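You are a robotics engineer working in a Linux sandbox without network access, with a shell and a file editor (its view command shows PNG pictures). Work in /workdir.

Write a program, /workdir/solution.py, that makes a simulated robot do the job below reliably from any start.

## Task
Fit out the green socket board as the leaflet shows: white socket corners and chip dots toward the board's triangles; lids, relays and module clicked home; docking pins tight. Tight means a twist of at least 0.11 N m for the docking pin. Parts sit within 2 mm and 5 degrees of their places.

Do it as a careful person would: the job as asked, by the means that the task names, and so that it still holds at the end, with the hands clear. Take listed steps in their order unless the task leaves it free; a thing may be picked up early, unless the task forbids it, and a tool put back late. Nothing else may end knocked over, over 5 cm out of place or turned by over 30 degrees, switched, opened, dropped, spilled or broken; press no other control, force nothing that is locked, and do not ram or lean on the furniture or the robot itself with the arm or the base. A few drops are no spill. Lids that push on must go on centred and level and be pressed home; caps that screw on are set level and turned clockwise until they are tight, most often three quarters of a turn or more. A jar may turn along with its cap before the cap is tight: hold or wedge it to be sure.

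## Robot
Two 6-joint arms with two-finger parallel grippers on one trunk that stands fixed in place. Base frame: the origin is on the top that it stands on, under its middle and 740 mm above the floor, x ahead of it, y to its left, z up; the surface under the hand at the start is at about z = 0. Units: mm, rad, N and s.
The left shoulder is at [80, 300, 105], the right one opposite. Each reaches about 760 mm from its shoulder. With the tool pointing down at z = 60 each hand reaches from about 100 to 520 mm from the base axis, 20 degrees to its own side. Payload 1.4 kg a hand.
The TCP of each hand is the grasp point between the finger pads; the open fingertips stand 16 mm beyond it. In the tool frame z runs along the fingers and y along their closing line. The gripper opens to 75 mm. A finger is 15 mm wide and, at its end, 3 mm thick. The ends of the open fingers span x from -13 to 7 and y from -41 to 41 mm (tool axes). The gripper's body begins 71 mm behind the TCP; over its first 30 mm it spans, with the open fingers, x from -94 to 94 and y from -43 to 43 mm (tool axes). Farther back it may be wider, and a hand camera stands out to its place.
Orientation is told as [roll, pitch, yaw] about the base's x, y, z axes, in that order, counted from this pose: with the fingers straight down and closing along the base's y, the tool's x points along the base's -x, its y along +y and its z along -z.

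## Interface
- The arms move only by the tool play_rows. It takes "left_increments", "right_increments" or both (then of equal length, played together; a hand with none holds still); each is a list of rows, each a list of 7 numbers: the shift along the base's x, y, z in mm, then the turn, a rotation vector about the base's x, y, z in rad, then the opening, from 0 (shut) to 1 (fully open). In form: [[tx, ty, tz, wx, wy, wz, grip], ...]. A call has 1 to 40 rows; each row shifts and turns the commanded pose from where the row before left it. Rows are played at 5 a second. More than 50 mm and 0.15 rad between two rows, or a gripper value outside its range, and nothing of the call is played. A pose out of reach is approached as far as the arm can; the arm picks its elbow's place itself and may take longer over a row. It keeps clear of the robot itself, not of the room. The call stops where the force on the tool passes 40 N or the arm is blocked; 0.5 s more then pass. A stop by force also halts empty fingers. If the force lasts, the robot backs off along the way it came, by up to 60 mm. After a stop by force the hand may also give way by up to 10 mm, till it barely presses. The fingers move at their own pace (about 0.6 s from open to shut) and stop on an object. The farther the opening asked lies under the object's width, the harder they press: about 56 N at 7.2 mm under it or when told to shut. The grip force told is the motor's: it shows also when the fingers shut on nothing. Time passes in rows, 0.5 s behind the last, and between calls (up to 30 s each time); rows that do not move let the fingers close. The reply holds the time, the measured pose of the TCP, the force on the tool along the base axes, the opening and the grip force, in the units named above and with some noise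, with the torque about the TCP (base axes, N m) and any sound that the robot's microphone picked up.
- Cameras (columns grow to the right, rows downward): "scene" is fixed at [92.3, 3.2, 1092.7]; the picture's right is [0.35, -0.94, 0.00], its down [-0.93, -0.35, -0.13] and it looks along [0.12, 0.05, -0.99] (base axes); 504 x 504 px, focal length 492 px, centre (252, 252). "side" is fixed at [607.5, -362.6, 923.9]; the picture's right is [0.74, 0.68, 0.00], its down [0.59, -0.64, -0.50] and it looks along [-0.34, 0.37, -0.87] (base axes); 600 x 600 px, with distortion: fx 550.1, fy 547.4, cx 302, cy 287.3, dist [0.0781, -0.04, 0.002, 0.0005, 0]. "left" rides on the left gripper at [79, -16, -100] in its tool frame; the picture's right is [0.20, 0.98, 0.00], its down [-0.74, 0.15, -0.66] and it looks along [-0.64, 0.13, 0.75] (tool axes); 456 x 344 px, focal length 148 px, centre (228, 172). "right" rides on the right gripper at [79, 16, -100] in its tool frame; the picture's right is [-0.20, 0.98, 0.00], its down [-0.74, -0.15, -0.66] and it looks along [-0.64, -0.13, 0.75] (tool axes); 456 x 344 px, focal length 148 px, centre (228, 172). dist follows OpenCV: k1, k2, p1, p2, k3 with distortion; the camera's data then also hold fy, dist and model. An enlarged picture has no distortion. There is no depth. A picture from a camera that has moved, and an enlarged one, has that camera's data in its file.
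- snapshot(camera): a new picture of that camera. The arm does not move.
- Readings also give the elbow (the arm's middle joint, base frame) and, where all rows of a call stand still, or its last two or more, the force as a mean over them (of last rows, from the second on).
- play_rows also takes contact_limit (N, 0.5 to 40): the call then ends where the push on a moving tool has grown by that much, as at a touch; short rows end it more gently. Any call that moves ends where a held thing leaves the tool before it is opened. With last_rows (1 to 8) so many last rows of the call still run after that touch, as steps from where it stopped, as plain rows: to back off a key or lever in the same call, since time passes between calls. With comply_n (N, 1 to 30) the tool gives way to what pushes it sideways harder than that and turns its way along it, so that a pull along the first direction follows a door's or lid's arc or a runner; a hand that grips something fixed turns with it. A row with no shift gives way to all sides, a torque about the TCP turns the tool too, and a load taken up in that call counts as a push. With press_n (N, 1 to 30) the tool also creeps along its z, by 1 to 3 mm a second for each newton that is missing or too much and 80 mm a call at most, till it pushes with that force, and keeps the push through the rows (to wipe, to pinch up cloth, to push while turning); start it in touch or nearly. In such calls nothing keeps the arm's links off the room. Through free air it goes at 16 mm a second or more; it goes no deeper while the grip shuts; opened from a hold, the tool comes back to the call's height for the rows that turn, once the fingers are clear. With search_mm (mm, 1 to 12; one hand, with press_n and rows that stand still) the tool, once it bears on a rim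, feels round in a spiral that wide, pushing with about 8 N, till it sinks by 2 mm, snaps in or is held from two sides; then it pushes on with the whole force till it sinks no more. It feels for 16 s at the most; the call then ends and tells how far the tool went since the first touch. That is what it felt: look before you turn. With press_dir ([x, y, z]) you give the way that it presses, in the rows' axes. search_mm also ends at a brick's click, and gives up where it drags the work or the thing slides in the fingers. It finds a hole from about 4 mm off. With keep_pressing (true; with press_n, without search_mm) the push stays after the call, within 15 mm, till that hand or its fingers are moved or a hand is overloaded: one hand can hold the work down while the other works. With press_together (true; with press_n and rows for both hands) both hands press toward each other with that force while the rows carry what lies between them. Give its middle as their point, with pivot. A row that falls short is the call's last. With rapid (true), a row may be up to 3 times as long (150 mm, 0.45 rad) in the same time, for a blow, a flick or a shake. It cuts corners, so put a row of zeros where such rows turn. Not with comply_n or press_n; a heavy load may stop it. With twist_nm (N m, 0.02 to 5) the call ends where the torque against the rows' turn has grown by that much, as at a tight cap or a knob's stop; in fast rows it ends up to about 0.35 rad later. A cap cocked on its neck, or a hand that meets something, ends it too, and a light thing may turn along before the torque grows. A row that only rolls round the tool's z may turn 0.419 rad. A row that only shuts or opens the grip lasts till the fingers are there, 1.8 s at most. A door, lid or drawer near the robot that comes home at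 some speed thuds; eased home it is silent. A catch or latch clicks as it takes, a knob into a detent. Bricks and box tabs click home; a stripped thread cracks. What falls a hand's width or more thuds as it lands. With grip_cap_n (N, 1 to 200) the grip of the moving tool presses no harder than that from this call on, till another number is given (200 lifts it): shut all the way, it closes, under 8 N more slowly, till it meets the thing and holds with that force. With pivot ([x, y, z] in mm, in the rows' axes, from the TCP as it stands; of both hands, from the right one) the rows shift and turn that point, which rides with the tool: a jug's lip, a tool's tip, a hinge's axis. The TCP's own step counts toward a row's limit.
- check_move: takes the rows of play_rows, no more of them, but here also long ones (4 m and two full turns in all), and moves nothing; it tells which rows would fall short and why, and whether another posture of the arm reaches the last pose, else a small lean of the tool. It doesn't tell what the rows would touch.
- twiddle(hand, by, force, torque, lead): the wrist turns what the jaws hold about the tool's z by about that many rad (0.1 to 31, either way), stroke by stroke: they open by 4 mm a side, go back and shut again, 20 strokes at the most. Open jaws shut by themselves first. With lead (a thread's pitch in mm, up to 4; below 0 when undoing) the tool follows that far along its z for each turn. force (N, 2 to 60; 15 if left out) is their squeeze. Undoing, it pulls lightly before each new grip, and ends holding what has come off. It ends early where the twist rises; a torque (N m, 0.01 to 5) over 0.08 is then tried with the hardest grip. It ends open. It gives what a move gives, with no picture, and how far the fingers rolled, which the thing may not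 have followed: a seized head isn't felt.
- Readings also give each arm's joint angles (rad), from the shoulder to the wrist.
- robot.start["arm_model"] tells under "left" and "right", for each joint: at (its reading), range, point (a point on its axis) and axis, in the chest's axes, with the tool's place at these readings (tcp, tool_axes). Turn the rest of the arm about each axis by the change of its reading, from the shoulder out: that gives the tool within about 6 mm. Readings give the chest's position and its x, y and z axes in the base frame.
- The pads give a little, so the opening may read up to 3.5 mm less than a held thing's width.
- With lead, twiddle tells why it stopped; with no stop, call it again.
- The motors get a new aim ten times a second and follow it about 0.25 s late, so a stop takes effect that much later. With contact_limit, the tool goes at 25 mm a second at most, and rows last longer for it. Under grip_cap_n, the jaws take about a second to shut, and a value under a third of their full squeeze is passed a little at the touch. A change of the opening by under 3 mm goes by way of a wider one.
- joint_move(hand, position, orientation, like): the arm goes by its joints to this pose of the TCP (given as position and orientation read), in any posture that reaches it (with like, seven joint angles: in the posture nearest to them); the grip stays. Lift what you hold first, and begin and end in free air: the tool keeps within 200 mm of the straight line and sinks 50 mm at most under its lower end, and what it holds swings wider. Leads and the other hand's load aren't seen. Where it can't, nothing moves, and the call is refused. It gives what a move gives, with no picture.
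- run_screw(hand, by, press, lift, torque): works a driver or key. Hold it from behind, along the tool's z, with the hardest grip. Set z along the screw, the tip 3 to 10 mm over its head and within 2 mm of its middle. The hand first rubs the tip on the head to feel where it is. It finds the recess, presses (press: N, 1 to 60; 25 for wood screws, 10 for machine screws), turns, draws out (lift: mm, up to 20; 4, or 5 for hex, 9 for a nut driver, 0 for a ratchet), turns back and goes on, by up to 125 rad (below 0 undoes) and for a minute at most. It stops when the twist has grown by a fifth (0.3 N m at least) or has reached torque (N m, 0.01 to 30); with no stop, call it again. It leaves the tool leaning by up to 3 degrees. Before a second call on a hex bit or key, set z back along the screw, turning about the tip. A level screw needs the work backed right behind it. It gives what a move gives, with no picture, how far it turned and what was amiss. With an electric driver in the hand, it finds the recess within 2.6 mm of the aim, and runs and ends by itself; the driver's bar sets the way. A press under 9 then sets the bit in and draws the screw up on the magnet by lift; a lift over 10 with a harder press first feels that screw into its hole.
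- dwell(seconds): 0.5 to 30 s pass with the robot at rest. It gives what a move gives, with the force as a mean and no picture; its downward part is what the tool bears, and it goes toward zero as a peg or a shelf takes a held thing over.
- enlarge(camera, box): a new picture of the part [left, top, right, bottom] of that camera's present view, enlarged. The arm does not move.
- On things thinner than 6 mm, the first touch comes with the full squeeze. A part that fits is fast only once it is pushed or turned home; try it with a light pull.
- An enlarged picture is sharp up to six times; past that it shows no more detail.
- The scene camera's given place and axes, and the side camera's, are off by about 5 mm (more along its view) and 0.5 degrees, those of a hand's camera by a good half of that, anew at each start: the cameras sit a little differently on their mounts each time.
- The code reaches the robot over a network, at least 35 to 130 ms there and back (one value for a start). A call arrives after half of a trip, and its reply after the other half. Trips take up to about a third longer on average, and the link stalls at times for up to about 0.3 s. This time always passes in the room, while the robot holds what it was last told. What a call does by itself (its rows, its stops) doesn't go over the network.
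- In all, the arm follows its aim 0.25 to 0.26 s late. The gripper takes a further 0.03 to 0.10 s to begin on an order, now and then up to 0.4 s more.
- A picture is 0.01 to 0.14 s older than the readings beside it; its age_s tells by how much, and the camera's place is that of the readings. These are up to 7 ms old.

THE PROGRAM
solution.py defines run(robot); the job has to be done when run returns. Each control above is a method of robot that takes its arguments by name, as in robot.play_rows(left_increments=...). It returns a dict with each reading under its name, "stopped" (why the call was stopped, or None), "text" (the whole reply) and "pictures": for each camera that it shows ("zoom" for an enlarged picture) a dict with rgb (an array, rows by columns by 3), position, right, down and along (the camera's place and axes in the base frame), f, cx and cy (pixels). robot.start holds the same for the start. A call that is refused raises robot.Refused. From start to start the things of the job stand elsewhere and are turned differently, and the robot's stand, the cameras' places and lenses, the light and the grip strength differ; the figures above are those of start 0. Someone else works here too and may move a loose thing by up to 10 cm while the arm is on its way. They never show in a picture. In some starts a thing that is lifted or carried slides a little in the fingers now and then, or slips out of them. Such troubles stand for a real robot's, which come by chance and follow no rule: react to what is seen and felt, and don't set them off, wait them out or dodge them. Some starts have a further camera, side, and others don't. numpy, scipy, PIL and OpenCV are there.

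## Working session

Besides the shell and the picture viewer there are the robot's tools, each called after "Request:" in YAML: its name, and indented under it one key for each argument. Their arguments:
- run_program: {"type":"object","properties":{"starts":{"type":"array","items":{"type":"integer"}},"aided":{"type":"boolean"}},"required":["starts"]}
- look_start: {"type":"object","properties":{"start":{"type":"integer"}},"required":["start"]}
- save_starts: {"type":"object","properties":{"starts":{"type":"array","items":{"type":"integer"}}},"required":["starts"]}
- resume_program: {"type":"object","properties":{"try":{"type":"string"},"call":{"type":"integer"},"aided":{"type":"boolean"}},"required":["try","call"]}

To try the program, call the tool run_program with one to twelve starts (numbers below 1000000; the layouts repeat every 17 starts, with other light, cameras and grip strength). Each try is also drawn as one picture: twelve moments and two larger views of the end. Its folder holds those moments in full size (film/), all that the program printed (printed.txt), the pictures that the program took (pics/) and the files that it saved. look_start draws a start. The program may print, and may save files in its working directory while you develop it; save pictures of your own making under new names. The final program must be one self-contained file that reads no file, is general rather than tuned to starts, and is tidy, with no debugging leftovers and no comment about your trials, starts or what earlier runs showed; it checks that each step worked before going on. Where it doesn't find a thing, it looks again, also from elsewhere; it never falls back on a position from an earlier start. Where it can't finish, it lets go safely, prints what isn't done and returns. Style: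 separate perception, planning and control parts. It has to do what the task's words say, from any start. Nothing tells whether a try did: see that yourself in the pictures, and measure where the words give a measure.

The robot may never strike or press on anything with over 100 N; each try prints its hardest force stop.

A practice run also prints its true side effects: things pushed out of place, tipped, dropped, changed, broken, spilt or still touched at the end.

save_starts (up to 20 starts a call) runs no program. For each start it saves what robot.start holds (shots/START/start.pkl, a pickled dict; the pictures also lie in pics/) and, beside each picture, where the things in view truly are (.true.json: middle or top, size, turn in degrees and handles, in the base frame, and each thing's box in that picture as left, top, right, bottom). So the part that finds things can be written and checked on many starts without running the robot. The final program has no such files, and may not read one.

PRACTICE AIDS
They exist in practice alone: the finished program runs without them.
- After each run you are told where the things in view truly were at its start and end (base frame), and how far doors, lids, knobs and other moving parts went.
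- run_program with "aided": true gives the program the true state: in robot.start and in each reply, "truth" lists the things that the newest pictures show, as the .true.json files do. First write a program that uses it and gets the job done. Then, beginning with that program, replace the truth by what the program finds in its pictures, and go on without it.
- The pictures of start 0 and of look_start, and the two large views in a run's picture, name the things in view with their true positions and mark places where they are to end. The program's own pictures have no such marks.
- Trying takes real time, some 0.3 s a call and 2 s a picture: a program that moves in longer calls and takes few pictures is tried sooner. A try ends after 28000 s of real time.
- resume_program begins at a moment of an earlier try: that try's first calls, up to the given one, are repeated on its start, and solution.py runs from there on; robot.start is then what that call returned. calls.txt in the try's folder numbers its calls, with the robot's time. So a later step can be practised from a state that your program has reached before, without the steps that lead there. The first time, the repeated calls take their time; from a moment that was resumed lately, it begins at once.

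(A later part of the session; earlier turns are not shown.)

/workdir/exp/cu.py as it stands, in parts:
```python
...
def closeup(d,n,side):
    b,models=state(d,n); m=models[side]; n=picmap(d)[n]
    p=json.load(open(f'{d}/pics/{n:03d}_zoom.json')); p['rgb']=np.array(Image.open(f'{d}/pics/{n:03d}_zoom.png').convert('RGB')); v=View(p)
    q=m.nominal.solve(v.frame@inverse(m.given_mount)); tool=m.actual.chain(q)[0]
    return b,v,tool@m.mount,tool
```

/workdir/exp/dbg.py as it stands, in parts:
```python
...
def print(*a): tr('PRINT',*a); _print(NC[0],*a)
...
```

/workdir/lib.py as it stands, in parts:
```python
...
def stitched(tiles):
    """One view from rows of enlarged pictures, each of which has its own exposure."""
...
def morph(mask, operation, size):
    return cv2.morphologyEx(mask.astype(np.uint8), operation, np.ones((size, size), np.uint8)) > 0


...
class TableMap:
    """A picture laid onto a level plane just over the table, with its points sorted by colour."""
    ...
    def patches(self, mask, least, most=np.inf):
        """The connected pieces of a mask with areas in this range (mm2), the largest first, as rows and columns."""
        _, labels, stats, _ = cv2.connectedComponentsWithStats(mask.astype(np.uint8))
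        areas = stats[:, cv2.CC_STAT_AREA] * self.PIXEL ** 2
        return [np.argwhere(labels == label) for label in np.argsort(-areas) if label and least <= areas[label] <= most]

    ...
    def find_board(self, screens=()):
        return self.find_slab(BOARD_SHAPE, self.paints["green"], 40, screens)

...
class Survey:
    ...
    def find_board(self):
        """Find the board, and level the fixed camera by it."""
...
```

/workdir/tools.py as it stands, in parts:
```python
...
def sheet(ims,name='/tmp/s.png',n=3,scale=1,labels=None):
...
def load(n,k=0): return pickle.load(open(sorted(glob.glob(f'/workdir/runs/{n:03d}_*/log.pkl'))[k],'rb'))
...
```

```bash
cd /workdir; tail -4 /tmp/mem.log; sort -k3 -n /tmp/mem.log | grep Mem | tail -1; pkill -f "sleep 120"; grep -h SEATED runs/025*/trace.txt | cut -c1-150; ls runs/025_start38 runs/025_start38/pics | head -60
```

```text
Mem:            3984         632        3359          13         234        3352
0.10 0.08 0.09 1/131 6107
Mem:            3984         326        3677          13         210        3658
0.01 0.05 0.07 1/127 6111
Mem:            3984        1770        2014          13         432        2214
 358   SEATED socket along -1.1 across 0.2 h 1.8 re 0.0 sz -0.88 [1.5 0.4 0.0] F[-3 2 -1] w47.2
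 443   SEATED socket along -0.6 across 0.4 h 0.6 re 0.0 sz -0.80 [0.5 -0.2 0.1] F[-5 4 1] w47.0
 491   SEATED chip along 0.1 across -0.1 h 0.5 re 0.0 sz -0.71 [-0.4 -0.1 0.2] F[-4 -5 -2] w29.9
 544   SEATED chip along -0.6 across 0.6 h 2.8 re 0.0 sz -0.94 [2.9 -0.5 -0.7] F[-2 3 2] w29.9
 640   SEATED lid along 1.1 across 0.1 h -0.6 re 0.0 sz -0.73 [-0.0 -0.1 0.1] F[-5 -6 4] w54.1
 685   SEATED lid along 0.4 across 0.1 h 0.1 re 0.0 sz -0.64 [0.3 0.3 -0.3] F[1 -0 1] w53.8
 823   SEATED heat sink along -0.1 across -0.0 h 1.0 re 0.0 sz -0.72 [-0.2 -0.2 -0.4] F[-5 4 0] w30.9
 908   SEATED heat sink along -0.0 across -0.0 h 1.0 re 0.0 sz -0.72 [-0.6 -0.4 -0.2] F[-1 -2 4] w31.0
 954   SEATED orange relay along -0.5 across -0.2 h 0.8 re 3.2 sz -0.62 [0.2 -0.3 -0.0] F[-6 -5 4] w15.1
1003   SEATED orange relay along -0.7 across 0.2 h 0.9 re 3.2 sz -0.41 [-0.1 -1.1 0.5] F[-4 3 4] w15.3
1054   SEATED black relay along 0.8 across 0.4 h 0.4 re 3.2 sz -0.50 [1.3 0.7 0.4] F[-4 -4 4] w15.0
2137   SEATED black relay along -7.3 across -0.1 h 2.7 re 11.2 sz -0.06 [8.8 -2.0 0.7] F[-5 -9 7] w15.0
2182   SEATED black relay along 0.5 across 0.3 h -0.7 re 3.2 sz -0.80 [0.2 -1.1 0.2] F[-4 2 4] w15.1
2252   SEATED module along 0.5 across 0.2 h -0.9 re 0.0 sz -0.73 [0.1 -0.7 -0.4] F[-4 2 5] w10.8
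 351   SEATED socket along -0.1 across -0.3 h 0.6 re 0.0 sz -0.80 [-0.2 -0.7 -0.5] F[-4 -3 1] w47.4
 412   SEATED socket along 0.4 across 0.2 h 0.2 re 0.0 sz -0.79 [0.3 -0.0 0.3] F[-4 3 -1] w47.0
 461   SEATED chip along -0.1 across 0.2 h -0.2 re 0.0 sz -0.89 [0.6 0.5 -0.2] F[-4 -2 0] w30.0
 505   SEATED chip along -0.6 across -0.2 h 0.1 re 0.0 sz -0.73 [1.0 -0.1 -0.6] F[-3 -2 -0] w29.9
 551   SEATED chip along -0.6 across -0.9 h 2.6 re 0.0 sz -0.89 [0.8 -0.2 -0.3] F[-5 -5 -1] w30.1
 590   SEATED lid along 0.7 across 0.3 h 0.0 re 0.0 sz -0.72 [-0.2 -0.5 0.1] F[2 -2 1] w54.1
 679   SEATED lid along 0.1 across -0.3 h 0.3 re 0.0 sz -0.72 [0.3 -0.2 -0.4] F[1 1 2] w53.8
 803   SEATED heat sink along -0.1 across 0.4 h 0.9 re 0.0 sz -0.80 [0.5 -0.4 0.0] F[-4 -3 1] w31.1
 864   SEATED heat sink along -0.2 across 0.0 h 0.8 re 0.0 sz -0.63 [0.2 -0.1 0.0] F[-3 -3 3] w30.8
 912   SEATED orange relay along -0.8 across -0.5 h 0.8 re 3.2 sz -0.80 [-1.0 -1.4 0.1] F[-6 -2 5] w15.1
 957   SEATED orange relay along -0.5 across -0.3 h 0.9 re 3.2 sz -0.62 [0.0 -0.6 0.1] F[-6 -5 4] w15.3
1000   SEATED black relay along -0.0 across 0.5 h 0.2 re 3.2 sz -0.70 [-0.2 -0.2 0.1] F[-6 6 4] w15.2
1048   SEATED black relay along 0.8 across 0.5 h 0.2 re 3.2 sz -0.49 [-0.8 -0.1 -0.5] F[-6 7 6] w15.3
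1113   SEATED module along 2.1 across -0.0 h -0.6 re 0.0 sz -0.50 [-0.2 0.7 0.0] F[-7 6 5] w10.8
 352   SEATED socket along -0.8 across 0.2 h 0.6 re 0.0 sz -0.88 [1.1 -0.2 0.0] F[3 -3 4] w47.2
 438   SEATED socket along -0.2 across -0.2 h 1.3 re 0.0 sz -0.88 [0.6 -0.0 -0.9] F[1 -1 3] w47.0
 485   SEATED chip along -1.2 across -1.7 h 0.6 re 0.0 sz -0.89 [-0.1 0.3 -0.6] F[-2 -3 3] w29.6
 526   SEATED chip along -1.5 across -0.1 h 3.8 re 0.0 sz -0.71 [-0.9 0.1 -0.2] F[-0 -2 2] w29.7
 573   SEATED chip along -0.2 across 0.3 h 1.9 re 0.0 sz -0.89 [0.8 -0.3 -0.2] F[-3 2 -0] w30.0
 729   SEATED lid along 0.4 across -0.2 h -0.2 re 0.0 sz -0.70 [0.1 -0.6 0.2] F[1 -0 2] w53.9
 775   SEATED lid along 0.4 across -0.2 h -0.2 re 0.0 sz -0.73 [0.3 -0.2 -0.4] F[1 -2 1] w53.9
1606   SEATED heat sink along -0.4 across -0.5 h 0.9 re 0.0 sz -0.81 [0.1 0.0 -0.6] F[-5 3 1] w30.8
12985   SEATED orange relay along 0.8 across 0.1 h -0.1 re 3.2 sz -0.71 [0.4 -0.3 -0.1] F[-3 -3 4] w15.2
13035   SEATED orange relay along 1.5 across -0.0 h -0.3 re 3.2 sz -0.60 [1.0 -0.5 -0.3] F[-5 -6 4] w15.0
13085   SEATED black relay along 0.6 across 0.3 h -0.7 re 3.2 sz -0.80 [0.1 -0.8 -0.2] F[-3 0 7] w14.9
13246   SEATED black relay along 0.5 across 0.0 h -0.5 re 3.2 sz -0.80 [0.9 -1.2 -0.0] F[-6 4 4] w15.2
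13317   SEATED module along -0.4 across 0.2 h 0.3 re 0.0 sz -0.72 [-0.2 -0.3 0.4] F[-6 4 4] w10.9
 376   SEATED socket along 0.3 across 0.3 h -0.0 re 0.0 sz -0.87 [-1.0 -0.9 -0.2] F[-1 0 2] w47.5
 418   SEATED socket along 0.7 across 0.1 h 0.9 re 0.0 sz -0.79 [-0.5 -0.7 -0.3] F[-4 4 -2] w47.2
 468   SEATED chip along 1.0 across 0.0 h 0.4 re 0.0 sz -0.72 [0.3 0.3 0.2] F[-5 -5 2] w29.5
 515   SEATED chip along -1.0 across 0.5 h 3.7 re 0.0 sz -0.92 [1.6 -0.6 0.2] F[-5 4 1] w29.8
 560   SEATED lid along 0.7 across 0.3 h -0.4 re 0.0 sz -0.71 [0.2 0.0 0.7] F[-5 3 7] w54.0
 609   SEATED lid along 0.4 across 0.2 h -0.3 re 0.0 sz -0.61 [-0.5 -0.3 0.5] F[-5 4 6] w53.9
 753   SEATED heat sink along -0.2 across 0.2 h 1.0 re 0.0 sz -0.80 [-0.3 -0.5 -0.2] F[-5 3 0] w31.0
 805   SEATED heat sink along -0.5 across 0.5 h 1.1 re 0.0 sz -0.88 [0.1 -0.2 -0.2] F[-2 0 4] w30.7
 850   SEATED orange relay along 0.7 across 0.1 h -0.8 re 3.2 sz -0.80 [0.0 -1.4 0.3] F[-6 2 4] w15.0
 902   SEATED orange relay along 0.3 across 0.6 h 0.1 re 3.2 sz -0.59 [0.6 -1.2 0.7] F[-5 -5 7] w21.3
 952   SEATED black relay along 0.0 across 0.4 h -1.0 re 3.2 sz -0.93 [-1.5 0.1 0.1] F[-5 3 5] w15.2
 996   SEATED black relay along 0.5 across 0.2 h -0.3 re 3.2 sz -0.63 [-0.4 -0.2 -0.3] F[-5 -2 3] w20.9
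1062   SEATED module along 0.6 across 0.3 h -1.1 re 0.0 sz -0.62 [0.9 -0.1 0.5] F[-5 4 6] w11.0
 392   SEATED socket along 0.0 across -0.0 h 0.7 re 0.0 sz -0.87 [0.1 -0.0 0.1] F[-1 -1 -1] w47.2
 461   SEATED socket along -0.9 across 0.1 h 0.7 re 0.0 sz -0.81 [0.8 -0.0 -0.3] F[-3 3 1] w47.1
 511   SEATED chip along -0.7 across -0.0 h 0.9 re 0.0 sz -0.89 [1.0 0.6 -0.3] F[-2 -4 1] w29.9
 558   SEATED chip along 0.8 across 0.5 h 0.8 re 0.0 sz -0.70 [0.3 0.5 0.1] F[-2 -1 1] w29.7
 602   SEATED chip along 0.5 across 0.0 h -0.2 re 0.0 sz -0.89 [0.2 0.5 0.4] F[-0 0 -3] w29.9
 645   SEATED chip along 0.9 across -0.6 h -0.5 re 0.0 sz -0.72 [-0.5 -0.6 0.6] F[-4 5 -3] w29.8
 711   SEATED lid along 0.3 across -0.1 h -0.1 re 0.0 sz -0.74 [-0.1 -0.6 0.5] F[1 -3 1] w53.6
5711   SEATED heat sink along 0.1 across 0.5 h 1.8 re 0.0 sz -0.80 [-0.5 -0.3 0.1] F[-3 2 -2] w31.1
5764   SEATED orange relay along 0.3 across 0.2 h 0.0 re 3.2 sz -0.71 [-0.1 -0.2 0.1] F[-4 -3 5] w15.1
5809   SEATED orange relay along 0.2 across 0.2 h 0.3 re 3.2 sz -0.60 [0.1 -0.1 -0.4] F[-6 -5 5] w15.1
5856   SEATED black relay along 0.2 across 0.0 h 0.0 re 3.2 sz -0.72 [0.7 0.0 0.0] F[-7 -4 4] w15.0
5909   SEATED black relay along 0.5 across -0.9 h -2.5 re 3.2 sz -0.98 [3.0 0.3 0.7] F[-6 -4 4] w15.1
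6227   SEATED module along 4.0 across 0.2 h -3.2 re 0.0 sz -0.74 [1.6 0.3 0.2] F[-6 -5 7] w10.7
runs/025_start38:
calls.txt
film
film.png
pics
printed.txt
solution.py
trace.txt

runs/025_start38/pics:
000_left.json
000_left.png
000_right.json
000_right.png
000_scene.json
000_scene.png
000_side.json
000_side.png
002_zoom.json
002_zoom.png
003_zoom.json
003_zoom.png
004_zoom.json
004_zoom.png
005_zoom.json
005_zoom.png
006_zoom.json
006_zoom.png
007_zoom.json
007_zoom.png
008_zoom.json
008_zoom.png
009_zoom.json
009_zoom.png
010_zoom.json
010_zoom.png
013_zoom.json
013_zoom.png
014_zoom.json
014_zoom.png
015_zoom.json
015_zoom.png
016_zoom.json
016_zoom.png
017_zoom.json
017_zoom.png
018_zoom.json
018_zoom.png
019_zoom.json
019_zoom.png
020_zoom.json
020_zoom.png
021_zoom.json
021_zoom.png
023_zoom.json
023_zoom.png
024_zoom.json
024_zoom.png
025_zoom.json
025_zoom.png
```

```bash
cd /workdir && cat src/45_table.py src/47_parts.py src/50_closeups.py
```

```text
# ======================================================================
# Perception: the table as a whole
# ======================================================================

def stitched(tiles):
    """One view from rows of enlarged pictures, each of which has its own exposure."""
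    rows = [[tile["rgb"] + np.float32(1) for tile in row] for row in tiles]
    for above, row in zip([None] + rows, rows):
        if above is not None:
            row[0] *= np.median(above[0][-1].sum(1) / row[0][0].sum(1))
        for left, tile in zip(row, row[1:]):
            tile *= np.median(left[:, -1].sum(1) / tile[:, 0].sum(1))
    whole = np.vstack([np.hstack(row) for row in rows])
    return View({**tiles[0][0], "rgb": np.clip(whole * 105 / np.median(whole), 1, 255)})


def morph(mask, operation, size):
    return cv2.morphologyEx(mask.astype(np.uint8), operation, np.ones((size, size), np.uint8)) > 0


def within_reach(x, y):
    return (x > 10) & (np.abs(y) < 520) & (np.hypot(x - 60, np.abs(y) - 280) < 600)


class TableMap:
    """A picture laid onto a level plane just over the table, with its points sorted by colour."""

    LOW, HIGH, LEVEL, PIXEL = np.array([-20.0, -620.0]), np.array([700.0, 620.0]), 12.0, 1.25
    TINTS = {"grey": (0.0, -0.04), "brown": (0.39, -0.62), "orange": (0.65, -0.92), "red": (1.15, -0.08),
             "blue": (-0.55, 0.57), "green": (-0.62, -0.28)}     # logarithms of red and of blue over green

    def __init__(self, view, camera, screens):
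        self.view, self.camera, self.screens = view, camera, screens
        x, y = np.meshgrid(*[np.arange(low, high, self.PIXEL) for low, high in zip(self.LOW, self.HIGH)], indexing="ij")
        pixels = view.project(transform(inverse(camera), np.dstack([x, y, np.full_like(x, self.LEVEL)])))
        colours = cv2.remap(cv2.GaussianBlur(view.rgb, (0, 0), 1.0), pixels.astype(np.float32), None, cv2.INTER_LINEAR)
        self.seen = view.contains(pixels, 2)
        self.seen &= ~self.cover(screens)
        self.within_reach = within_reach(x, y)
        self.logarithms = logarithms = np.log(colours + np.float32(4))
        tint, light = logarithms[..., [0, 2]] - logarithms[..., 1:2], logarithms.max(2)
        nearest = np.argmin([np.linalg.norm(tint - np.float32(known), axis=2) for known in self.TINTS.values()], 0)
        self.paints = {name: self.seen & (nearest == number) for number, name in enumerate(self.TINTS)}
        bluish = self.paints["grey"] & (tint[..., 1] - tint[..., 0] > 0.16)
        mat = bluish if bluish.sum() > 0.1 * self.seen.sum() else self.seen
        self.light = light - np.median(light[mat]) if mat.any() else light
        self.paints["black"] = self.paints["grey"] & (self.light < -0.8)
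        self.things = self.seen & (np.linalg.norm(tint - np.median(tint[mat], 0), axis=2) > 0.1) | self.paints["black"]
        self.paints["grey"] &= self.things
        self.paints["brown"] = self.paints["orange"] = self.paints["brown"] | self.paints["orange"]

    def cells(self, points):
        """The rows and columns at which points in space show."""
        eye = self.camera[:3, 3]
        stretch = (eye[2] - self.LEVEL) / np.maximum(eye[2] - points[:, 2:], 0.05 * eye[2])
        return (eye[:2] + (points[:, :2] - eye[:2]) * stretch - self.LOW) / self.PIXEL

    def point(self, cell, z):
        """The point at some height that shows at a row and column."""
        eye = self.camera[:3, 3]
        return eye + (np.append(self.LOW + np.asarray(cell) * self.PIXEL, self.LEVEL) - eye) * (eye[2] - z) / (eye[2] - self.LEVEL)

    def cover(self, bodies, grow=0.0):
        """Where the bodies show."""
        mask = np.zeros(self.seen.shape, np.uint8)
        for body, frame, extra in bodies:
            for solid in getattr(body, "solids", [body]):
                outline = cv2.convexHull(np.round(self.cells(transform(frame, solid.corners))[:, ::-1]).astype(np.int32))
                cv2.fillConvexPoly(mask, outline, 1)
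                if extra + grow > 0:
                    cv2.polylines(mask, [outline], True, 1, max(1, round(2 * (extra + grow) / self.PIXEL)))
        return mask > 0

    def shows(self, points, border=0.0):
        """Which of the points show, with this much room round them."""
        seen = morph(self.seen, cv2.MORPH_ERODE, 1 + 2 * round(border / self.PIXEL))
        return ndimage.map_coordinates(seen, self.cells(points).T, order=0)

    def changed_since(self, first):
        """Where the map differs from an earlier one of the same camera."""
        change, both = self.logarithms - first.logarithms, self.seen & first.seen
        return morph(both & (np.abs(change - np.median(change[both], 0)).max(2) > 0.3), cv2.MORPH_OPEN, 3)

    def patches(self, mask, least, most=np.inf):
        """The connected pieces of a mask with areas in this range (mm2), the largest first, as rows and columns."""
        _, labels, stats, _ = cv2.connectedComponentsWithStats(mask.astype(np.uint8))
        areas = stats[:, cv2.CC_STAT_AREA] * self.PIXEL ** 2
        return [np.argwhere(labels == label) for label in np.argsort(-areas) if label and least <= areas[label] <= most]

    def track(self, shape, place, screens):
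        """The fit of a large flat thing that should lie at this pose."""
        doubt = spread([4, 4, 1], [0.1 * DEG, 0.1 * DEG, 2 * DEG])
        return fit_shape(shape, place, doubt, [(self.view, self.camera)], self.screens + screens)

    def find_slab(self, shape, mask, reach, screens=()):
        """The best fit of a large flat thing to one of the large pieces of a mask, or None."""
        fits = []
        for cells in self.patches(morph(mask, cv2.MORPH_CLOSE, 7), 5000, 45000)[:3]:
            corners = cv2.boxPoints(cv2.minAreaRect(cells.astype(np.float32)))
            along = corners[1] - corners[0]
            for quarter in range(4):
                guess = flat_pose(*self.point(corners.mean(0), self.LEVEL)[:2], 0, math.atan2(*along[::-1]) + quarter * math.pi / 2)
                fits.append(search_shape(shape, guess, spread([reach, reach, 6], [0.6 * DEG, 0.6 * DEG, 4 * DEG]),
                                         self.view, self.camera, reach, [*self.screens, *screens], tries=1))
        best = max(fits, key=lambda fit: fit.evidence, default=None)
        return best if best is not None and best.support > 0.45 else None

    def find_board(self, screens=()):
        return self.find_slab(BOARD_SHAPE, self.paints["green"], 40, screens)

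    def find_tray(self, bench):
        pale = self.paints["grey"] & (self.light > 0) & ~self.cover([(BOARD_HULL[0], bench.board, 6.0), *bench.fixtures])
        return self.find_slab(TRAY_SHAPE, morph(pale, cv2.MORPH_OPEN, 5), 50)

    def find_leaflet(self, bench):
        """The body of the leaflet that stands behind the board, or None."""
        paper = ndimage.binary_fill_holes(morph(self.things & (self.light > -0.2), cv2.MORPH_CLOSE, 3) | ~self.seen)
        paper &= self.seen & ~self.cover([(BOARD_HULL[0], bench.board, 6.0)])
        for cells in self.patches(morph(paper, cv2.MORPH_OPEN, 45), 15000):
            hull = cv2.approxPolyDP(cv2.convexHull(cells.astype(np.int32)), 3, True)[:, 0]
            corners = np.array([self.point(cell, 0) for cell in hull])
            for start, end in zip(corners, np.roll(corners, -1, 0)):
                ends = transform(inverse(bench.board), sorted([start, end], key=lambda corner: corner[1]))
                if ends[0, 0] > 60 and ends[1, 0] < -60 and 100 < ends[:, 1].min() and ends[:, 1].max() < 260:
                    return leaflet_body(*transform(bench.board, ends)[:, :2])
        return None

    def find_strangers(self, bench):
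        """Bodies over whatever stands on the table and is not known; at the table's rim they are tall."""
        bodies = []
        unknown = morph(self.things & ~self.cover(bench.bodies(), 7.0), cv2.MORPH_OPEN, 5)
        for cells in self.patches(unknown, 200):
            squares = cells // 60
            for square in np.unique(squares, axis=0):
                hull = cv2.convexHull(cells[(squares == square).all(1)].astype(np.int32))
                outline = np.array([self.point(cell, 0)[:2] for cell in cv2.approxPolyDP(hull, 2, True)[:, 0]])
                if len(outline) > 2:
                    rim = np.abs(outline[:, 1]).min() > 490 or outline[:, 0].min() > 640
                    bodies.append((prism("", outline, 0, 250 if rim else 45), np.eye(4), 2.0))
        return bodies


# ======================================================================
# Perception: finding the parts on maps of the table
# ======================================================================

def keyed(kind, place, view, camera):
    """The pose, turned by quarters so that the part's white spot lies where the picture shows it."""
    if kind.key is None or place[2, 2] < 0:
        return place
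    poses = [place @ turn(EZ, quarter * math.pi / 2) for quarter in range(4)]
    spots = at_height(circle(3, count=8), 0) + kind.key
    pixels = view.project(transform(inverse(camera), [transform(other, spots) for other in poses]))
    white = np.median(cv2.remap(view.rgb, pixels.astype(np.float32), None, cv2.INTER_LINEAR).min(2), axis=1)
    return poses[white.argmax()] if white.max() > 1.4 * np.sort(white)[-2] else place


@dataclass
class Sighting:
    kind: Kind
    fit: Fit
    score: float    # how well its edges and its colour agree with the picture, up to 1
    shown: float    # the share of it that nothing hides

    @property
    def merit(self):
        return self.score * self.shown * math.sqrt(self.fit.length)

    @property
    def convincing(self):
        return self.score > 0.13 and self.fit.support > 0.42

    @property
    def sure(self):
        return self.score > 0.28 and self.fit.support > 0.6 and self.shown > 0.95


class PartFinder:
    """Explains the coloured patches on a map by parts that rest there."""

    def __init__(self, table, bench, first=None):
        """Parts on the board and on the tray are sought only where the map differs from a `first` one."""
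        self.table, self.bench = table, bench
        self.carried = table.cover(bench.carriers(), 4.0)
        self.open = table.within_reach & ~self.carried & ~table.cover(bench.fixtures)
        if first is not None:
            self.open |= self.carried & table.changed_since(first)
        self.pedestals = table.cover([(CHIP.screen, place, 4.0) for place in bench.pedestals()])
        self.explained = {}

    def screens(self, middle, without=()):
        """What may hide a part at this point."""
        eye, probes = self.table.camera[:3, 3], at_height(circle(70, *middle[:2], 8), middle[2])
        bodies = self.table.screens + [(solid, frame, -0.5) for solid, frame, _ in self.bench.bodies(without, strangers=False)]
        return [(body, frame, grow) for body, frame, grow in bodies
                if body.hides(transform(inverse(frame), eye), transform(inverse(frame), probes), grow + 25).any()]

    def paint(self, kind):
        paints = self.table.paints
        return paints["black"] | (paints["green"] & ~self.carried) if kind is CHIP else paints[kind.paint]

    def free(self, without=()):
        """Where the map shows no known part."""
        return self.table.seen & ~self.table.cover([(part.kind.screen, part.pose, 1.5) for part in self.bench.parts if part not in without])

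    def judge(self, kind, fit, free):
        body = [(kind.screen, fit.pose, 0.0)]
        inside, paint = self.table.cover(body), self.paint(kind)
        shown = (inside & free).sum() / (inside.sum() + 1)
        around = self.table.cover(body, 7.0) & ~self.table.cover(body, 2.0) & free
        clutter = np.where(self.carried, paint & (self.open | self.pedestals), self.table.things)
        core = self.table.cover([(kind.core, fit.pose, 0.0)]) & free
        filled = paint[core].sum() / (core.sum() + 10)
        return Sighting(kind, fit, fit.support * (filled - clutter[around].sum() / (around.sum() + 20)), shown)

    def guesses(self, kind, cell):
        """Poses in which the part could rest with its middle showing at this cell."""
        for up in kind.attitudes:
            rest = kind.resting(up)
            height = transform(rest, kind.middle)[2]
            floor = self.bench.floor(self.table.point(cell, self.bench.floor(self.table.point(cell, height + 10)) + height))
            turns = 1 if up[2] == 0 else 4 if kind.key else kind.turns
            for yaw in np.arange(0, 2 * math.pi / turns - 1e-3, 15 * DEG):
                yield up, flat_pose(*self.table.point(cell, floor + height)[:2], floor, yaw) @ rest

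    def fit(self, kind, guess, screens, start=None):
        doubt = spread([10, 10, 0.3], [0.5 * DEG, 0.5 * DEG, 10 * DEG])
        return fit_shape(kind.shape, guess, doubt, [(self.table.view, self.table.camera)], screens, start, (3, 2, 1.3, 1.0))

    def explain(self, kind, cells, free):
        """The sighting of a part, resting in any way, that explains a patch best; None if there is none."""
        view, camera, middle = self.table.view, self.table.camera, cells.mean(0)
        reach = 10 + max(0, np.linalg.norm(cells - middle, axis=1).max() * self.table.PIXEL - kind.radius)
        screens, starts = self.screens(self.table.point(middle, 10)), {}
        for up, guess in self.guesses(kind, middle):
            slid = slide_shape(kind.shape, guess, view, camera, reach, screens, 4 if kind is SINK else 1)
            starts.setdefault(up, [(1.0, guess, guess)] * (kind is PIN)).extend((match, guess, start) for match, start in slid)
        sightings = [self.judge(kind, self.fit(kind, guess, screens, start), free) for found in starts.values()
                     for _, guess, start in sorted(found, key=lambda option: -option[0])[:5 if kind is SINK else 3]]
        return max(sightings, key=lambda seen: seen.merit * (1 + 0.2 * seen.fit.pose[2, 2]), default=None)

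    def sightings(self, family):
        """Convincing sightings of these look-alike kinds, for the patches that no known part explains."""
        free, found = self.free(), []
        mask = np.any([self.paint(kind) for kind in family], 0) & free & (self.open | self.pedestals & (CHIP in family))
        for cells in self.table.patches(morph(mask, cv2.MORPH_CLOSE, 5), 30 if PIN in family else 120, 7000)[:12]:
            options = []
            for kind in [CHIP] if self.pedestals[tuple(cells.T)].mean() > 0.5 else family:
                patch = kind, len(cells), *cells[0]
                if patch not in self.explained:
                    self.explained[patch] = self.explain(kind, cells, free)
                options.append(self.explained[patch])
            found.append(max(filter(None, options), key=lambda seen: seen.merit, default=None))
        return [seen for seen in found if seen is not None and seen.convincing and seen.shown > 0.7]

    def part(self, seen):
        return Part(seen.kind, keyed(seen.kind, seen.fit.pose, self.table.view, self.table.camera), 2.0 if seen.sure else 4.0)

    def still_there(self, part):
        """Whether the part lies where it is thought to, or cannot be seen there."""
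        seen = self.judge(part.kind, self.fit(part.kind, part.pose, self.screens(part.middle, [part])), self.free([part]))
        return seen.shown < 0.7 or (seen.convincing and gap(seen.fit.pose, part.pose)[0] < 7)


def discover(finders, bench):
    """Add to the bench the parts that it lacks, the most convincing first. Returns the parts that were passed over."""
    spare = []
    for family in LOOK_ALIKES:
        options = []
        while lacking := [kind for kind in family if bench.missing(kind) > 0]:
            options = []
            for finder in finders:
                options += [(seen, part) for seen in finder.sightings(lacking) for part in [finder.part(seen)]
                            if part.kind in lacking and bench.has_room_for(part)]
                if any(seen.sure for seen, _ in options):
                    break
            if not options:
                break
            options.sort(key=lambda option: (option[0].sure, option[0].fit.support * min(option[0].score, 0.25) * option[0].shown))
            bench.parts.append(options.pop()[1])
        spare += [part for _, part in options if part.kind is PIN and bench.has_room_for(part)]
    return spare


# ======================================================================
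# Perception: close-ups from a hand's camera
# ======================================================================

def fit_resting(kind, place, view, camera, screens, reach):
    """A part that rests within `reach` mm of a pose. Its height is known better than its size in the picture tells."""
    doubt = spread([reach / 2, reach / 2, 0.2], [0.4 * DEG, 0.4 * DEG, 5 * DEG])
    return search_shape(kind.shape, place, doubt, view, camera, reach, screens, np.array([-5, 0, 5]) * DEG, 3)


def recognise(kind, middle, view, camera, screens, bench):
    """A part that rests in any way near this point, or None."""
    pixel = np.linalg.norm(middle - camera[:3, 3]) / view.focal[0]
    table = TableMap(view.reduced(min(1.0, pixel / 0.55)), camera, screens)
    finder = PartFinder(table, bench)
    seen = finder.explain(kind, table.cells(at_height(circle(2 * kind.radius + 12, *middle[:2]), middle[2])), finder.free())
    return seen and fit_resting(kind, seen.fit.pose, view, camera, screens + bench.screens(), 4)


def squared(kind, hold):
    """A part's pose in the tool's frame as shut fingers leave it: centred between them and flat against them."""
    closing = hold[1, :3]
    if kind is PIN:
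        axis = unit(closing * [1, 1, 0])
    else:
        axis = np.array(nearest_axis(closing), float)
    axes = rotation(np.cross(hold[:3, :3] @ axis, EY)) @ hold[:3, :3]
    return pose(transform(hold, kind.middle) * [1, 0, 1] - axes @ kind.middle, axes)


def fit_held(kind, hold, tool, view, camera, screens, reach):
    """A part between the fingers, within `reach` mm of this pose in the tool's frame."""
    guess = tool @ squared(kind, hold)
    doubt = spread([2.0, 0.5, 2.0], [1 * DEG, (0.7 if kind is CHIP else 4) * DEG, 1 * DEG], tool[:3, :3])
    if not reach:
        return fit_shape(kind.shape, guess, doubt, [(view, camera)], screens, tool @ hold)
    return search_shape(kind.shape, guess, doubt, view, camera, reach, screens)


def fit_seated(kind, place, view, camera, screens):
    """A part that was let go on a seat: flat in it, unless the picture shows clearly that it stands high or tilted."""
    sights = [(view, camera)]
    flat = fit_shape(kind.shape, place, spread([1, 1, 0.05], [0.05 * DEG, 0.05 * DEG, 2.5 * DEG]), sights, screens)
    free = max((fit_shape(kind.shape, place, spread([1, 1, 3], 2.5 * DEG), sights, screens, shifted(place, EZ * height))
                for height in np.arange(0, kind.plug + 1.5, 2.0)), key=lambda fit: fit.support)
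    return flat if flat.support > free.support - 0.1 and gap(flat.pose, place)[0] < 1.7 else free


def fit_board(board, view, camera, screens, reach):
    """The board, within `reach` mm of a pose, in a picture that shows a piece of it."""
    doubt = spread([2.0, 2.0, 1.0], [0.3 * DEG, 0.3 * DEG, 1 * DEG])
    if not reach:
        return fit_shape(BOARD_SHAPE, board, doubt, [(view, camera)], screens)
    return search_shape(BOARD_SHAPE, board, doubt, view, camera, reach, screens)
```

```bash
cd /workdir && cat tools.py | head -60; cat src/20_camera.py src/30_fit.py; cat runs/025_start38/trace.txt | head -20
```

```text
import pickle,glob,numpy as np,cv2
from PIL import Image
def sheet(ims,name='/tmp/s.png',n=3,scale=1,labels=None):
    ims=[np.ascontiguousarray(i) for i in ims]
    if scale!=1: ims=[cv2.resize(i,None,fx=scale,fy=scale,interpolation=cv2.INTER_AREA if scale<1 else cv2.INTER_CUBIC) for i in ims]
    h=max(i.shape[0] for i in ims);w=max(i.shape[1] for i in ims)
    n=min(n,len(ims))
    W=np.zeros((h*((len(ims)+n-1)//n),w*n,3),np.uint8)
    for j,i in enumerate(ims):
        if i.ndim==2:i=np.dstack([i]*3)
        i=i.copy()
        if labels is not None: cv2.putText(i,str(labels[j]),(3,14),0,0.5,(255,255,0),1)
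        W[(j//n)*h:(j//n)*h+i.shape[0],(j%n)*w:(j%n)*w+i.shape[1]]=i
    Image.fromarray(W).save(name)
def load(n,k=0): return pickle.load(open(sorted(glob.glob(f'/workdir/runs/{n:03d}_*/log.pkl'))[k],'rb'))
from lib import *
def twist_pose(t): return pose(t[:3],rotation(t[3:]))
def rectify(view,T_cam_obj,x0,x1,y0,y1,z,s=5,grid=10):
    xs=np.arange(x0,x1,1/s)+.5/s;ys=np.arange(y1,y0,-1/s)-.5/s
    X,Y=np.meshgrid(xs,ys);P=np.stack([X,Y,np.full_like(X,z)],-1)
    u=view.project(transform(T_cam_obj,P)).astype(np.float32)
    im=cv2.remap(view.rgb,u[...,0],u[...,1],cv2.INTER_CUBIC)
    if grid:
        o=im.copy()
        for x in range(int(np.ceil(x0/grid))*grid,int(x1)+1,grid):
            c=int(round((x-x0)*s));cv2.line(o,(c,0),(c,im.shape[0]),(255,0,255),1)
        for y in range(int(np.ceil(y0/grid))*grid,int(y1)+1,grid):
            c=int(round((y1-y)*s));cv2.line(o,(0,c),(im.shape[1],c),(255,0,255),1)
        im=cv2.addWeighted(im,.7,o,.3,0)
        for x in range(int(np.ceil(x0/grid))*grid,int(x1)+1,grid): cv2.putText(im,str(x),(int((x-x0)*s)+1,10),0,.35,(255,255,0),1)
        for y in range(int(np.ceil(y0/grid))*grid,int(y1)+1,grid): cv2.putText(im,str(y),(0,int((y1-y)*s)-1),0,.35,(255,255,0),1)
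    return im
def overlay(view,camera,items,screens=(),scale=2,base=None):
    im=cv2.resize(view.rgb,None,fx=scale,fy=scale,interpolation=cv2.INTER_CUBIC) if base is None else base
    for shape,place in items:
        o=Outline(view,camera,shape,place,screens)
        for u in np.round((o.pixels+.5)*scale-.5).astype(int):
            im[max(0,u[1]):u[1]+1+(scale<0),max(0,u[0]):u[0]+1]=(255,0,255)
            if scale>=2: im[u[1]:u[1]+2,u[0]:u[0]+2]=(255,0,255)
    return im
def fit_params(make,P,free,obs,iters=3,width=1.0,prior=1.0,verbose=True):
    """obs: list of dict(sights,place,cov,guess,screens). Joint fit of the params with the poses."""
    P=dict(P)
    for it in range(iters):
        S=make(P); D=[]
        for k in free:
            Q=dict(P);Q[k]+=1e-2; l=make(Q).lines
            D.append(((l[0][S.line]+S.share[:,None]*(l[1]-l[0])[S.line])-S.points)/1e-2)
        D=np.stack(D,1); n=len(free); H=np.eye(n)/prior**2; g=np.zeros(n); sup=[]
        for o in obs:
            f=fit_shape(S,o.get('guess',o['place']),o['cov'],o['sights'],o.get('screens',()),start=o['place'],widths=(width*1.5,width)); o['place']=f.pose; o['support']=f.support; sup.append(f.support)
            A=np.zeros((6+n,6+n));A[:6,:6]=np.linalg.inv(o['cov']);b=np.zeros(6+n)
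            b[:6]=-A[:6,:6]@np.concatenate(difference(o.get('guess',o['place']),o['place']))
            for v,c in o['sights']:
                ol=Outline(v,c,S,f.pose,o.get('screens',()))
                if len(ol.index)<9: continue
                st,wh=ol.profiles(int(3*width)+1); m=st*np.exp(-.5*(wh/(width*1.5))**2); bi=m.argmax(1); r=np.arange(len(bi)); m=m[r,bi];wh=wh[r,bi]
                J=np.column_stack([ol.jacobian,np.einsum('nkj,nj->nk',D[ol.index]@f.pose[:3,:3].T,ol.jacobian[:,:3])])
                w=m*ol.weights/(0.3*max(15,np.sqrt(ol.weights.sum()))); A+=(J*w[:,None]).T@J; b+=(J*w[:,None]).T@wh
            K=A[6:,:6]@np.linalg.inv(A[:6,:6]); H+=A[6:,6:]-K@A[:6,6:]; g+=b[6:]-K@b[:6]


# ======================================================================
# Perception: pictures
# ======================================================================

class View:
    """A picture with the camera's model. `frame` is the camera's pose as the robot reads it."""

    BORDER = 84

    def __init__(self, picture):
        self.rgb = np.ascontiguousarray(picture["rgb"], np.uint8)
        self.height, self.width = self.rgb.shape[:2]
        axes = np.column_stack([picture["right"], picture["down"], picture["along"]])
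        self.frame = pose(picture["position"], Rotation.from_matrix(axes).as_matrix())
        self.focal = np.array([picture["f"], picture.get("fy", picture["f"])], float)
        self.centre = np.array([picture["cx"], picture["cy"]], float) - 0.5
        self.distortion = np.array(picture["dist"], float) if picture.get("dist") is not None else None

    def reduced(self, factor):
        """The same view with fewer pixels."""
        return View({"rgb": cv2.resize(self.rgb, None, fx=factor, fy=factor, interpolation=cv2.INTER_AREA),
                     "position": self.frame[:3, 3], **dict(zip(("right", "down", "along"), self.frame[:3, :3].T)),
                     "f": self.focal[0] * factor, "fy": self.focal[1] * factor,
                     **dict(zip(("cx", "cy"), (self.centre + 0.5) * factor))})

    def project(self, points):
        """Pixels of points that are given in the camera's frame."""
        points = np.asarray(points, float)
        flat = points[..., :2] / np.maximum(points[..., 2:], 1e-3)
        if self.distortion is not None:
            k1, k2, p1, p2, k3 = self.distortion
            x, y = flat[..., 0], flat[..., 1]
            r2 = np.minimum(x * x + y * y, 1.5)
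            gain = 1 + r2 * (k1 + r2 * (k2 + r2 * k3))
            flat = np.stack([x * gain + 2 * p1 * x * y + p2 * (r2 + 2 * x * x),
                             y * gain + 2 * p2 * x * y + p1 * (r2 + 2 * y * y)], -1)
        return flat * self.focal + self.centre

    def rays(self, pixels):
        """Directions, in the camera's frame, of the pixels of an undistorted picture."""
        flat = (np.asarray(pixels, float) - self.centre) / self.focal
        return np.concatenate([flat, np.ones_like(flat[..., :1])], -1)

    def contains(self, pixels, border=0):
        return ((pixels[..., 0] >= border) & (pixels[..., 0] <= self.width - 1 - border)
                & (pixels[..., 1] >= border) & (pixels[..., 1] <= self.height - 1 - border))

    @cached_property
    def smooth(self):
        """The colours, lightly blurred, on a scale that gives dark things more contrast."""
        return cv2.GaussianBlur(np.sqrt(self.rgb.astype(np.float32) + 12) * 20, (0, 0), 0.6)

    @cached_property
    def faint(self):
        """The slope at which an edge starts to stand out of the picture's grain."""
        slope = np.linalg.norm(self.smooth[:, 2:] - self.smooth[:, :-2], axis=2) / 2
        return 1.5 + 1.5 * float(np.percentile(slope, 35))

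    @cached_property
    def edge_fields(self):
        """Half-size maps of edge strength by direction, with a border: 16 that rise in brightness, then 8 of either sign."""
        small = cv2.resize(self.smooth, None, fx=0.5, fy=0.5, interpolation=cv2.INTER_AREA)
        across, down = (cv2.Sobel(small, cv2.CV_32F, *order) / 8 for order in ((1, 0), (0, 1)))
        whole = (across * across + down * down).sum(2)
        signed, either = [None] * 16, []
        for sector in range(8):
            slope = across * math.cos(sector * math.pi / 8) + down * math.sin(sector * math.pi / 8)
            power = (slope * slope).sum(2)
            strength = (power / (whole + 1e-3)) ** 4 * power / (power + 4 * self.faint ** 2)
            rising = slope.sum(2) > 0
            signed[sector], signed[sector + 8] = strength * rising, strength * ~rising
            either.append(strength)
        return [np.pad(cv2.GaussianBlur(layer, (0, 0), 0.8) * 255, self.BORDER, constant_values=13).astype(np.uint8)
                for layer in signed + either]


# ======================================================================
# Perception: fitting a shape's edges to pictures
# ======================================================================

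def spread(shift, spin, axes=np.eye(3)):
    """Covariance of a small motion, from its deviations along and about the given axes."""
    result = np.zeros((6, 6))
    result[:3, :3] = axes @ np.diag(np.broadcast_to(shift, 3) ** 2.0) @ axes.T
    result[3:, 3:] = axes @ np.diag(np.broadcast_to(spin, 3) ** 2.0) @ axes.T
    return result


def nudged(frame, twist):
    """The pose shifted, and turned about its own origin, along the axes that it is given in."""
    return pose(frame[:3, 3] + twist[:3], rotation(twist[3:]) @ frame[:3, :3])


@dataclass
class Fit:
    pose: np.ndarray
    covariance: np.ndarray
    support: float      # share of the expected edge length that the pictures confirm
    length: float       # expected edge length, in pixels

    @property
    def evidence(self):
        """What speaks for this fit against others in the same picture."""
        return (self.support - 0.35) * self.length


class Outline:
    """The edges that a shape at some pose should show in one view."""

    def __init__(self, view, camera, shape, place, screens):
        self.view, self.camera = view, camera
        index = shape.visible(transform(inverse(place), camera[:3, 3]))
        points = transform(place, shape.points[index])
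        local = transform(inverse(camera), points)
        keep = view.contains(view.project(local), 3) & (local[:, 2] > 10)
        for other, frame, grow in screens:
            back = inverse(frame)
            keep[keep] = ~other.hides(transform(back, camera[:3, 3]), transform(back, points[keep]), grow)
        self.index = index = index[keep]
        self.points, self.tangents, self.light = shape.points[index], shape.tangents[index], shape.light[index]
        self.lengths = shape.lengths[index]
        self.update(place)

    def update(self, place):
        local = inverse(self.camera) @ place
        points = transform(local, self.points)
        self.pixels = self.view.project(points)
        along = (self.view.project(points + 0.1 * self.tangents @ local[:3, :3].T) - self.pixels) * 10
        self.weights = np.minimum(np.linalg.norm(along, axis=1) * self.lengths, 8.0)
        self.normals = unit(along)[:, ::-1] * [1, -1]
        light = self.view.project(points + 0.1 * self.light @ local[:3, :3].T) - self.pixels
        self.tone = np.sign((light * self.normals).sum(1)) * self.light.any(1)
        scaled = self.normals * self.view.focal / points[:, 2:]
        push = np.column_stack([scaled, -(scaled * points[:, :2]).sum(1) / points[:, 2]]) @ self.camera[:3, :3].T
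        self.jacobian = np.column_stack([push, np.cross(self.points @ place[:3, :3].T, push)])

    def profiles(self, reach):
        """Edge strength, from 0 to 1, at whole pixels across each sample; it counts at its peaks alone."""
        steps = np.arange(-reach - 2, reach + 3)
        line = self.pixels[:, None] + steps[None, :, None] * self.normals[:, None]
        along = self.normals[:, None, ::-1] * [1, -1]
        colour = sum(cv2.remap(self.view.smooth, (line + k * along).astype(np.float32), None, cv2.INTER_LINEAR,
                               borderMode=cv2.BORDER_REPLICATE) for k in (-1.2, 0, 1.2)) / 3
        slope = (colour[:, 2:] - colour[:, :-2]) / 2
        size = np.sqrt((slope * slope).sum(2))
        size = np.where(slope.sum(2) * self.tone[:, None] < 0, 0, size)
        before, here, after = size[:, :-2], size[:, 1:-1], size[:, 2:]
        peak = (here > before) & (here >= after)
        where = steps[2:-2] + np.where(peak, 0.5 * (before - after) / np.minimum(before - 2 * here + after, -1e-6), 0)
        strength = here * here / (here * here + self.view.faint ** 2)
        return np.where(peak, strength * (0.6 + 0.4 * here / (here + 4 * self.view.faint)), 0), where


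def fit_shape(shape, guess, covariance, sights, screens=(), start=None, widths=(4, 2.5, 1.5, 1.0)):
    """Refine a pose from edges. `sights` pairs views with their cameras' poses; `screens` may hide edges."""
    place = guess if start is None else start
    prior = np.linalg.inv(covariance)
    information, support, length = prior, 0.0, 0.0
    for width in widths:
        outlines = [Outline(view, camera, shape, place, screens) for view, camera in sights]
        outlines = [outline for outline in outlines if len(outline.index) > 8]
        if not outlines:
            return Fit(guess, covariance, 0.0, 0.0)
        strength, where = (np.concatenate(a) for a in zip(*[o.profiles(int(3 * width)) for o in outlines]))
        jacobian = np.concatenate([outline.jacobian for outline in outlines])
        weights = np.concatenate([outline.weights for outline in outlines])
        length = weights.sum()
        trust = weights / (0.3 * width * width * max(15.0, math.sqrt(length)))
        offset, step = np.concatenate(difference(guess, place)), np.zeros(6)
        for _ in range(6):
            miss = where - (jacobian @ step)[:, None]
            match = strength * np.exp(-0.5 * (miss / width) ** 2)
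            best = match.argmax(1)[:, None]
            match, miss = (np.take_along_axis(a, best, 1)[:, 0] for a in (match, miss))
            weighted = jacobian * (trust * match)[:, None]
            information = prior + weighted.T @ jacobian
            step += np.linalg.solve(information, weighted.T @ miss - prior @ (offset + step))
        place, support = nudged(place, step), (match @ weights) / length
    return Fit(place, np.linalg.inv(information), support, length)


def slide_shape(shape, place, view, camera, reach, screens=(), count=1):
    """Poses, best first, to which the shape can be slid across the picture by up to `reach` mm to meet edges."""
    outline = Outline(view, camera, shape, place, screens)
    if len(outline.index) < 9:
        return []
    middle = transform(inverse(camera), transform(place, outline.points.mean(0)))
    pixel = middle[2] / view.focal[0]
    radius = min(int(reach / pixel / 2) + 1, view.BORDER - 2)
    angle = np.arctan2(outline.normals[:, 1], outline.normals[:, 0]) + (outline.tone < 0) * math.pi
    sector = np.round(angle / (math.pi / 8)).astype(int)
    layer = np.where(outline.tone == 0, 16 + sector % 8, sector % 16)
    column, row = np.round((outline.pixels - 0.5) / 2).astype(int).T + view.BORDER - radius
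    total = np.zeros((2 * radius + 1,) * 2, np.float32)
    stride = max(1, len(layer) // 500)
    for k, v, u, weight in zip(layer[::stride], row[::stride], column[::stride], outline.weights[::stride]):
        total += np.float32(weight) * view.edge_fields[k][v:v + 2 * radius + 1, u:u + 2 * radius + 1]
    total /= 255 * outline.weights[::stride].sum()
    peaks = np.argwhere(total == ndimage.maximum_filter(total, 5))
    peaks = peaks[np.argsort(-total[tuple(peaks.T)])[:count]]
    return [(float(total[v, u]), shifted(place, camera[:3, :2] @ [u - radius, v - radius] * 2 * pixel)) for v, u in peaks]


def search_shape(shape, guess, covariance, view, camera, reach, screens=(), yaws=(0,), tries=2):
    """The best fit within `reach` mm of a guess, tried at these turns about the vertical."""
    starts = [found for yaw in yaws for found in
              slide_shape(shape, nudged(guess, np.array([0, 0, 0, 0, 0, yaw])), view, camera, reach, screens, tries)]
    starts.sort(key=lambda found: -found[0])
    fits = [fit_shape(shape, guess, covariance, [(view, camera)], screens, place, (6, 4, 2.5, 1.5, 1.0)) for _, place in starts[:tries]]
    return max(fits, key=lambda fit: fit.support, default=Fit(guess, covariance, 0.0, 0.0))
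  30 PRINT Gave up: the board is not to be seen.
  30 PRINT Not done: left docking pin, right docking pin, socket on site 1, socket on site 2, chip on site 1, chip on site 2, lid on site 1, lid on site 2, heat sink on site 1, heat sink on site 2, orange relay in K1, orange relay in K3, black relay in K2, black relay in K4, module in the ID slot.
```

View /workdir/runs/025_start38/film.png

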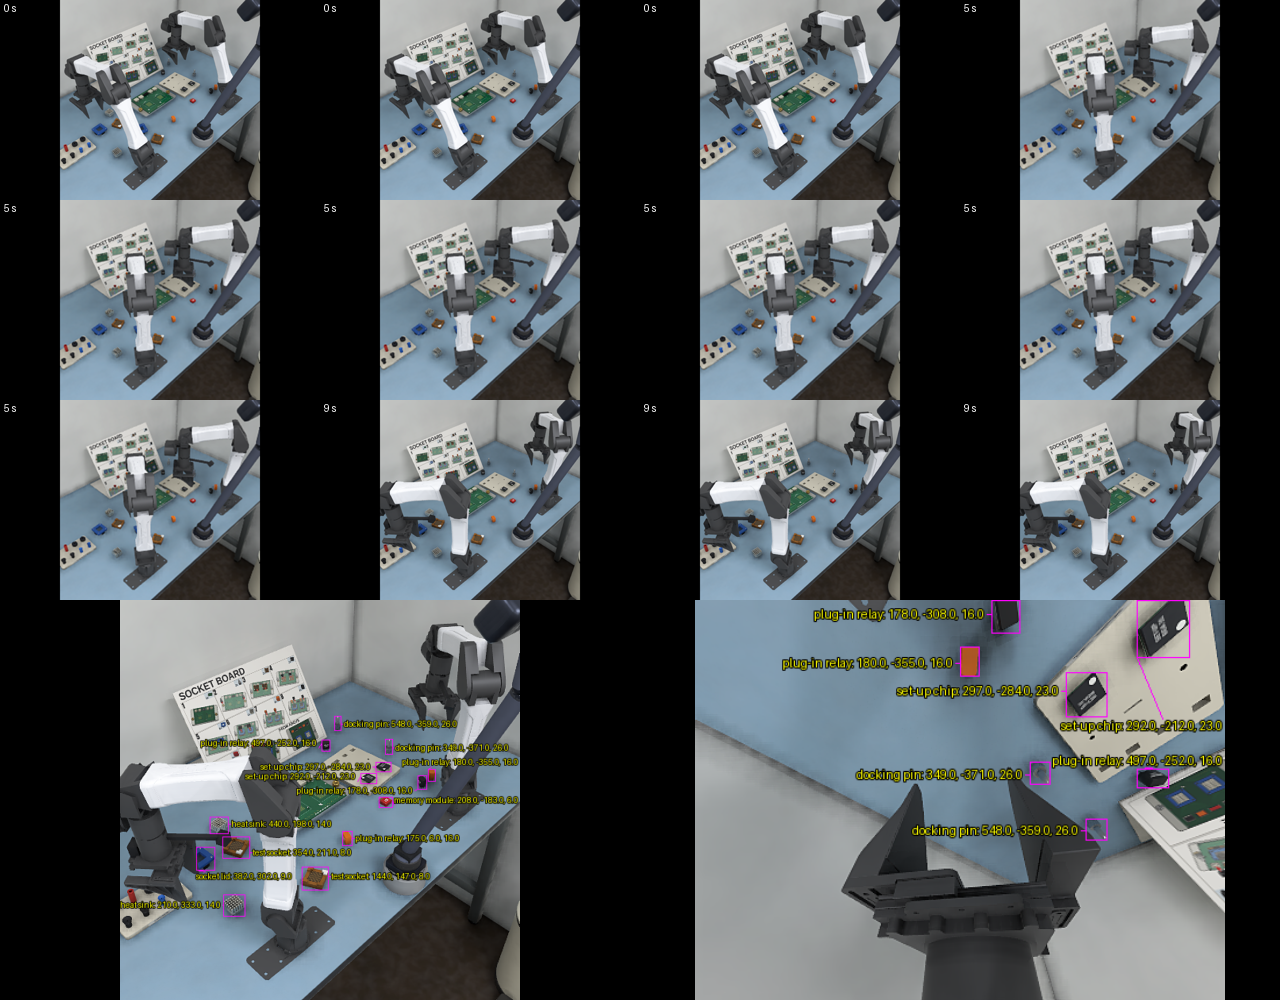

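```bash
cd /workdir && cat exp/cu.py | head -30; cat > exp/b38.py <<'E'
from tools import *
import json,sys
d=sys.argv[1]; n0=int(sys.argv[2])
def pic(n):
    p=json.load(open(f'{d}/pics/{n:03d}_zoom.json')); p['rgb']=np.array(Image.open(f'{d}/pics/{n:03d}_zoom.png').convert('RGB')); return p
print(json.load(open(f'{d}/pics/{n0:03d}_zoom.json')))
v=stitched([[pic(n0+3*r+c) for c in range(3)] for r in range(3)])
t=TableMap(v,v.frame,[])
sheet([cv2.resize(v.rgb,(700,700)),cv2.resize((t.paints['green']*255).astype(np.uint8)[::-1,::-1],None,fx=.7,fy=.7)],n=2)
print([len(c)*t.PIXEL**2 for c in t.patches(morph(t.paints['green'],cv2.MORPH_CLOSE,7),1000)])
print(t.find_board())
E
./py exp/b38.py runs/025_start38 2; cat runs/025_start38/pics/000_scene.json
```

```text
from tools import *
import json,os,functools
@functools.lru_cache(2)
def start_of(d): return next(x for x in (pickle.load(open(p,'rb'))['start'] for p in glob.glob(d+'/state*.pkl')) if x)
def state(d,n):
    ks=sorted(int(p.split('state')[-1][:-4]) for p in glob.glob(d+'/state*.pkl')); k=max([x for x in ks if x<=n] or ks[:1])
    D=pickle.load(open(f'{d}/state{k}.pkl','rb')); b=Bench()
    for key in ('fixtures','strangers'): setattr(b,key,[(Solid('',*c),f,g) for c,f,g in D[key]])
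    b.board,b.tray=D['board'],D['tray']; b.parts=[Part(KINDS[k],*x) for k,*x in D['parts']]
    models={s:ArmModel(start_of(d),s) for s in OTHER}
    for s in models: models[s].set_errors(D['arms'][s][0])
    return b,models
@functools.lru_cache(4)
def picmap(d):
    calls=[int(l.split()[0]) for l in open(d+'/calls.txt') if l.split()[-1]=='enlarge']
    return dict(zip(calls,sorted(int(os.path.basename(p).split('_')[0]) for p in glob.glob(d+'/pics/*_zoom.png'))))
def closeup(d,n,side):
    b,models=state(d,n); m=models[side]; n=picmap(d)[n]
    p=json.load(open(f'{d}/pics/{n:03d}_zoom.json')); p['rgb']=np.array(Image.open(f'{d}/pics/{n:03d}_zoom.png').convert('RGB')); v=View(p)
    q=m.nominal.solve(v.frame@inverse(m.given_mount)); tool=m.actual.chain(q)[0]
    return b,v,tool@m.mount,tool
{'position': [-463.9, 759.9, 963.0], 'right': [-0.7064, -0.7078, 0.0], 'down': [-0.4491, 0.4483, -0.7729], 'along': [0.547, -0.546, -0.6346], 'f': 2077.1, 'cx': 756.0, 'cy': 756.0, 'age_s': 0.019}
[12387.5, 3967.1875]
None
{"position": [-463.9, 759.9, 963.0], "right": [-0.7064, -0.7078, 0.0], "down": [-0.4491, 0.4483, -0.7729], "along": [0.547, -0.546, -0.6346], "f": 692.4, "cx": 252.0, "cy": 252.0, "age_s": 0.031}
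```

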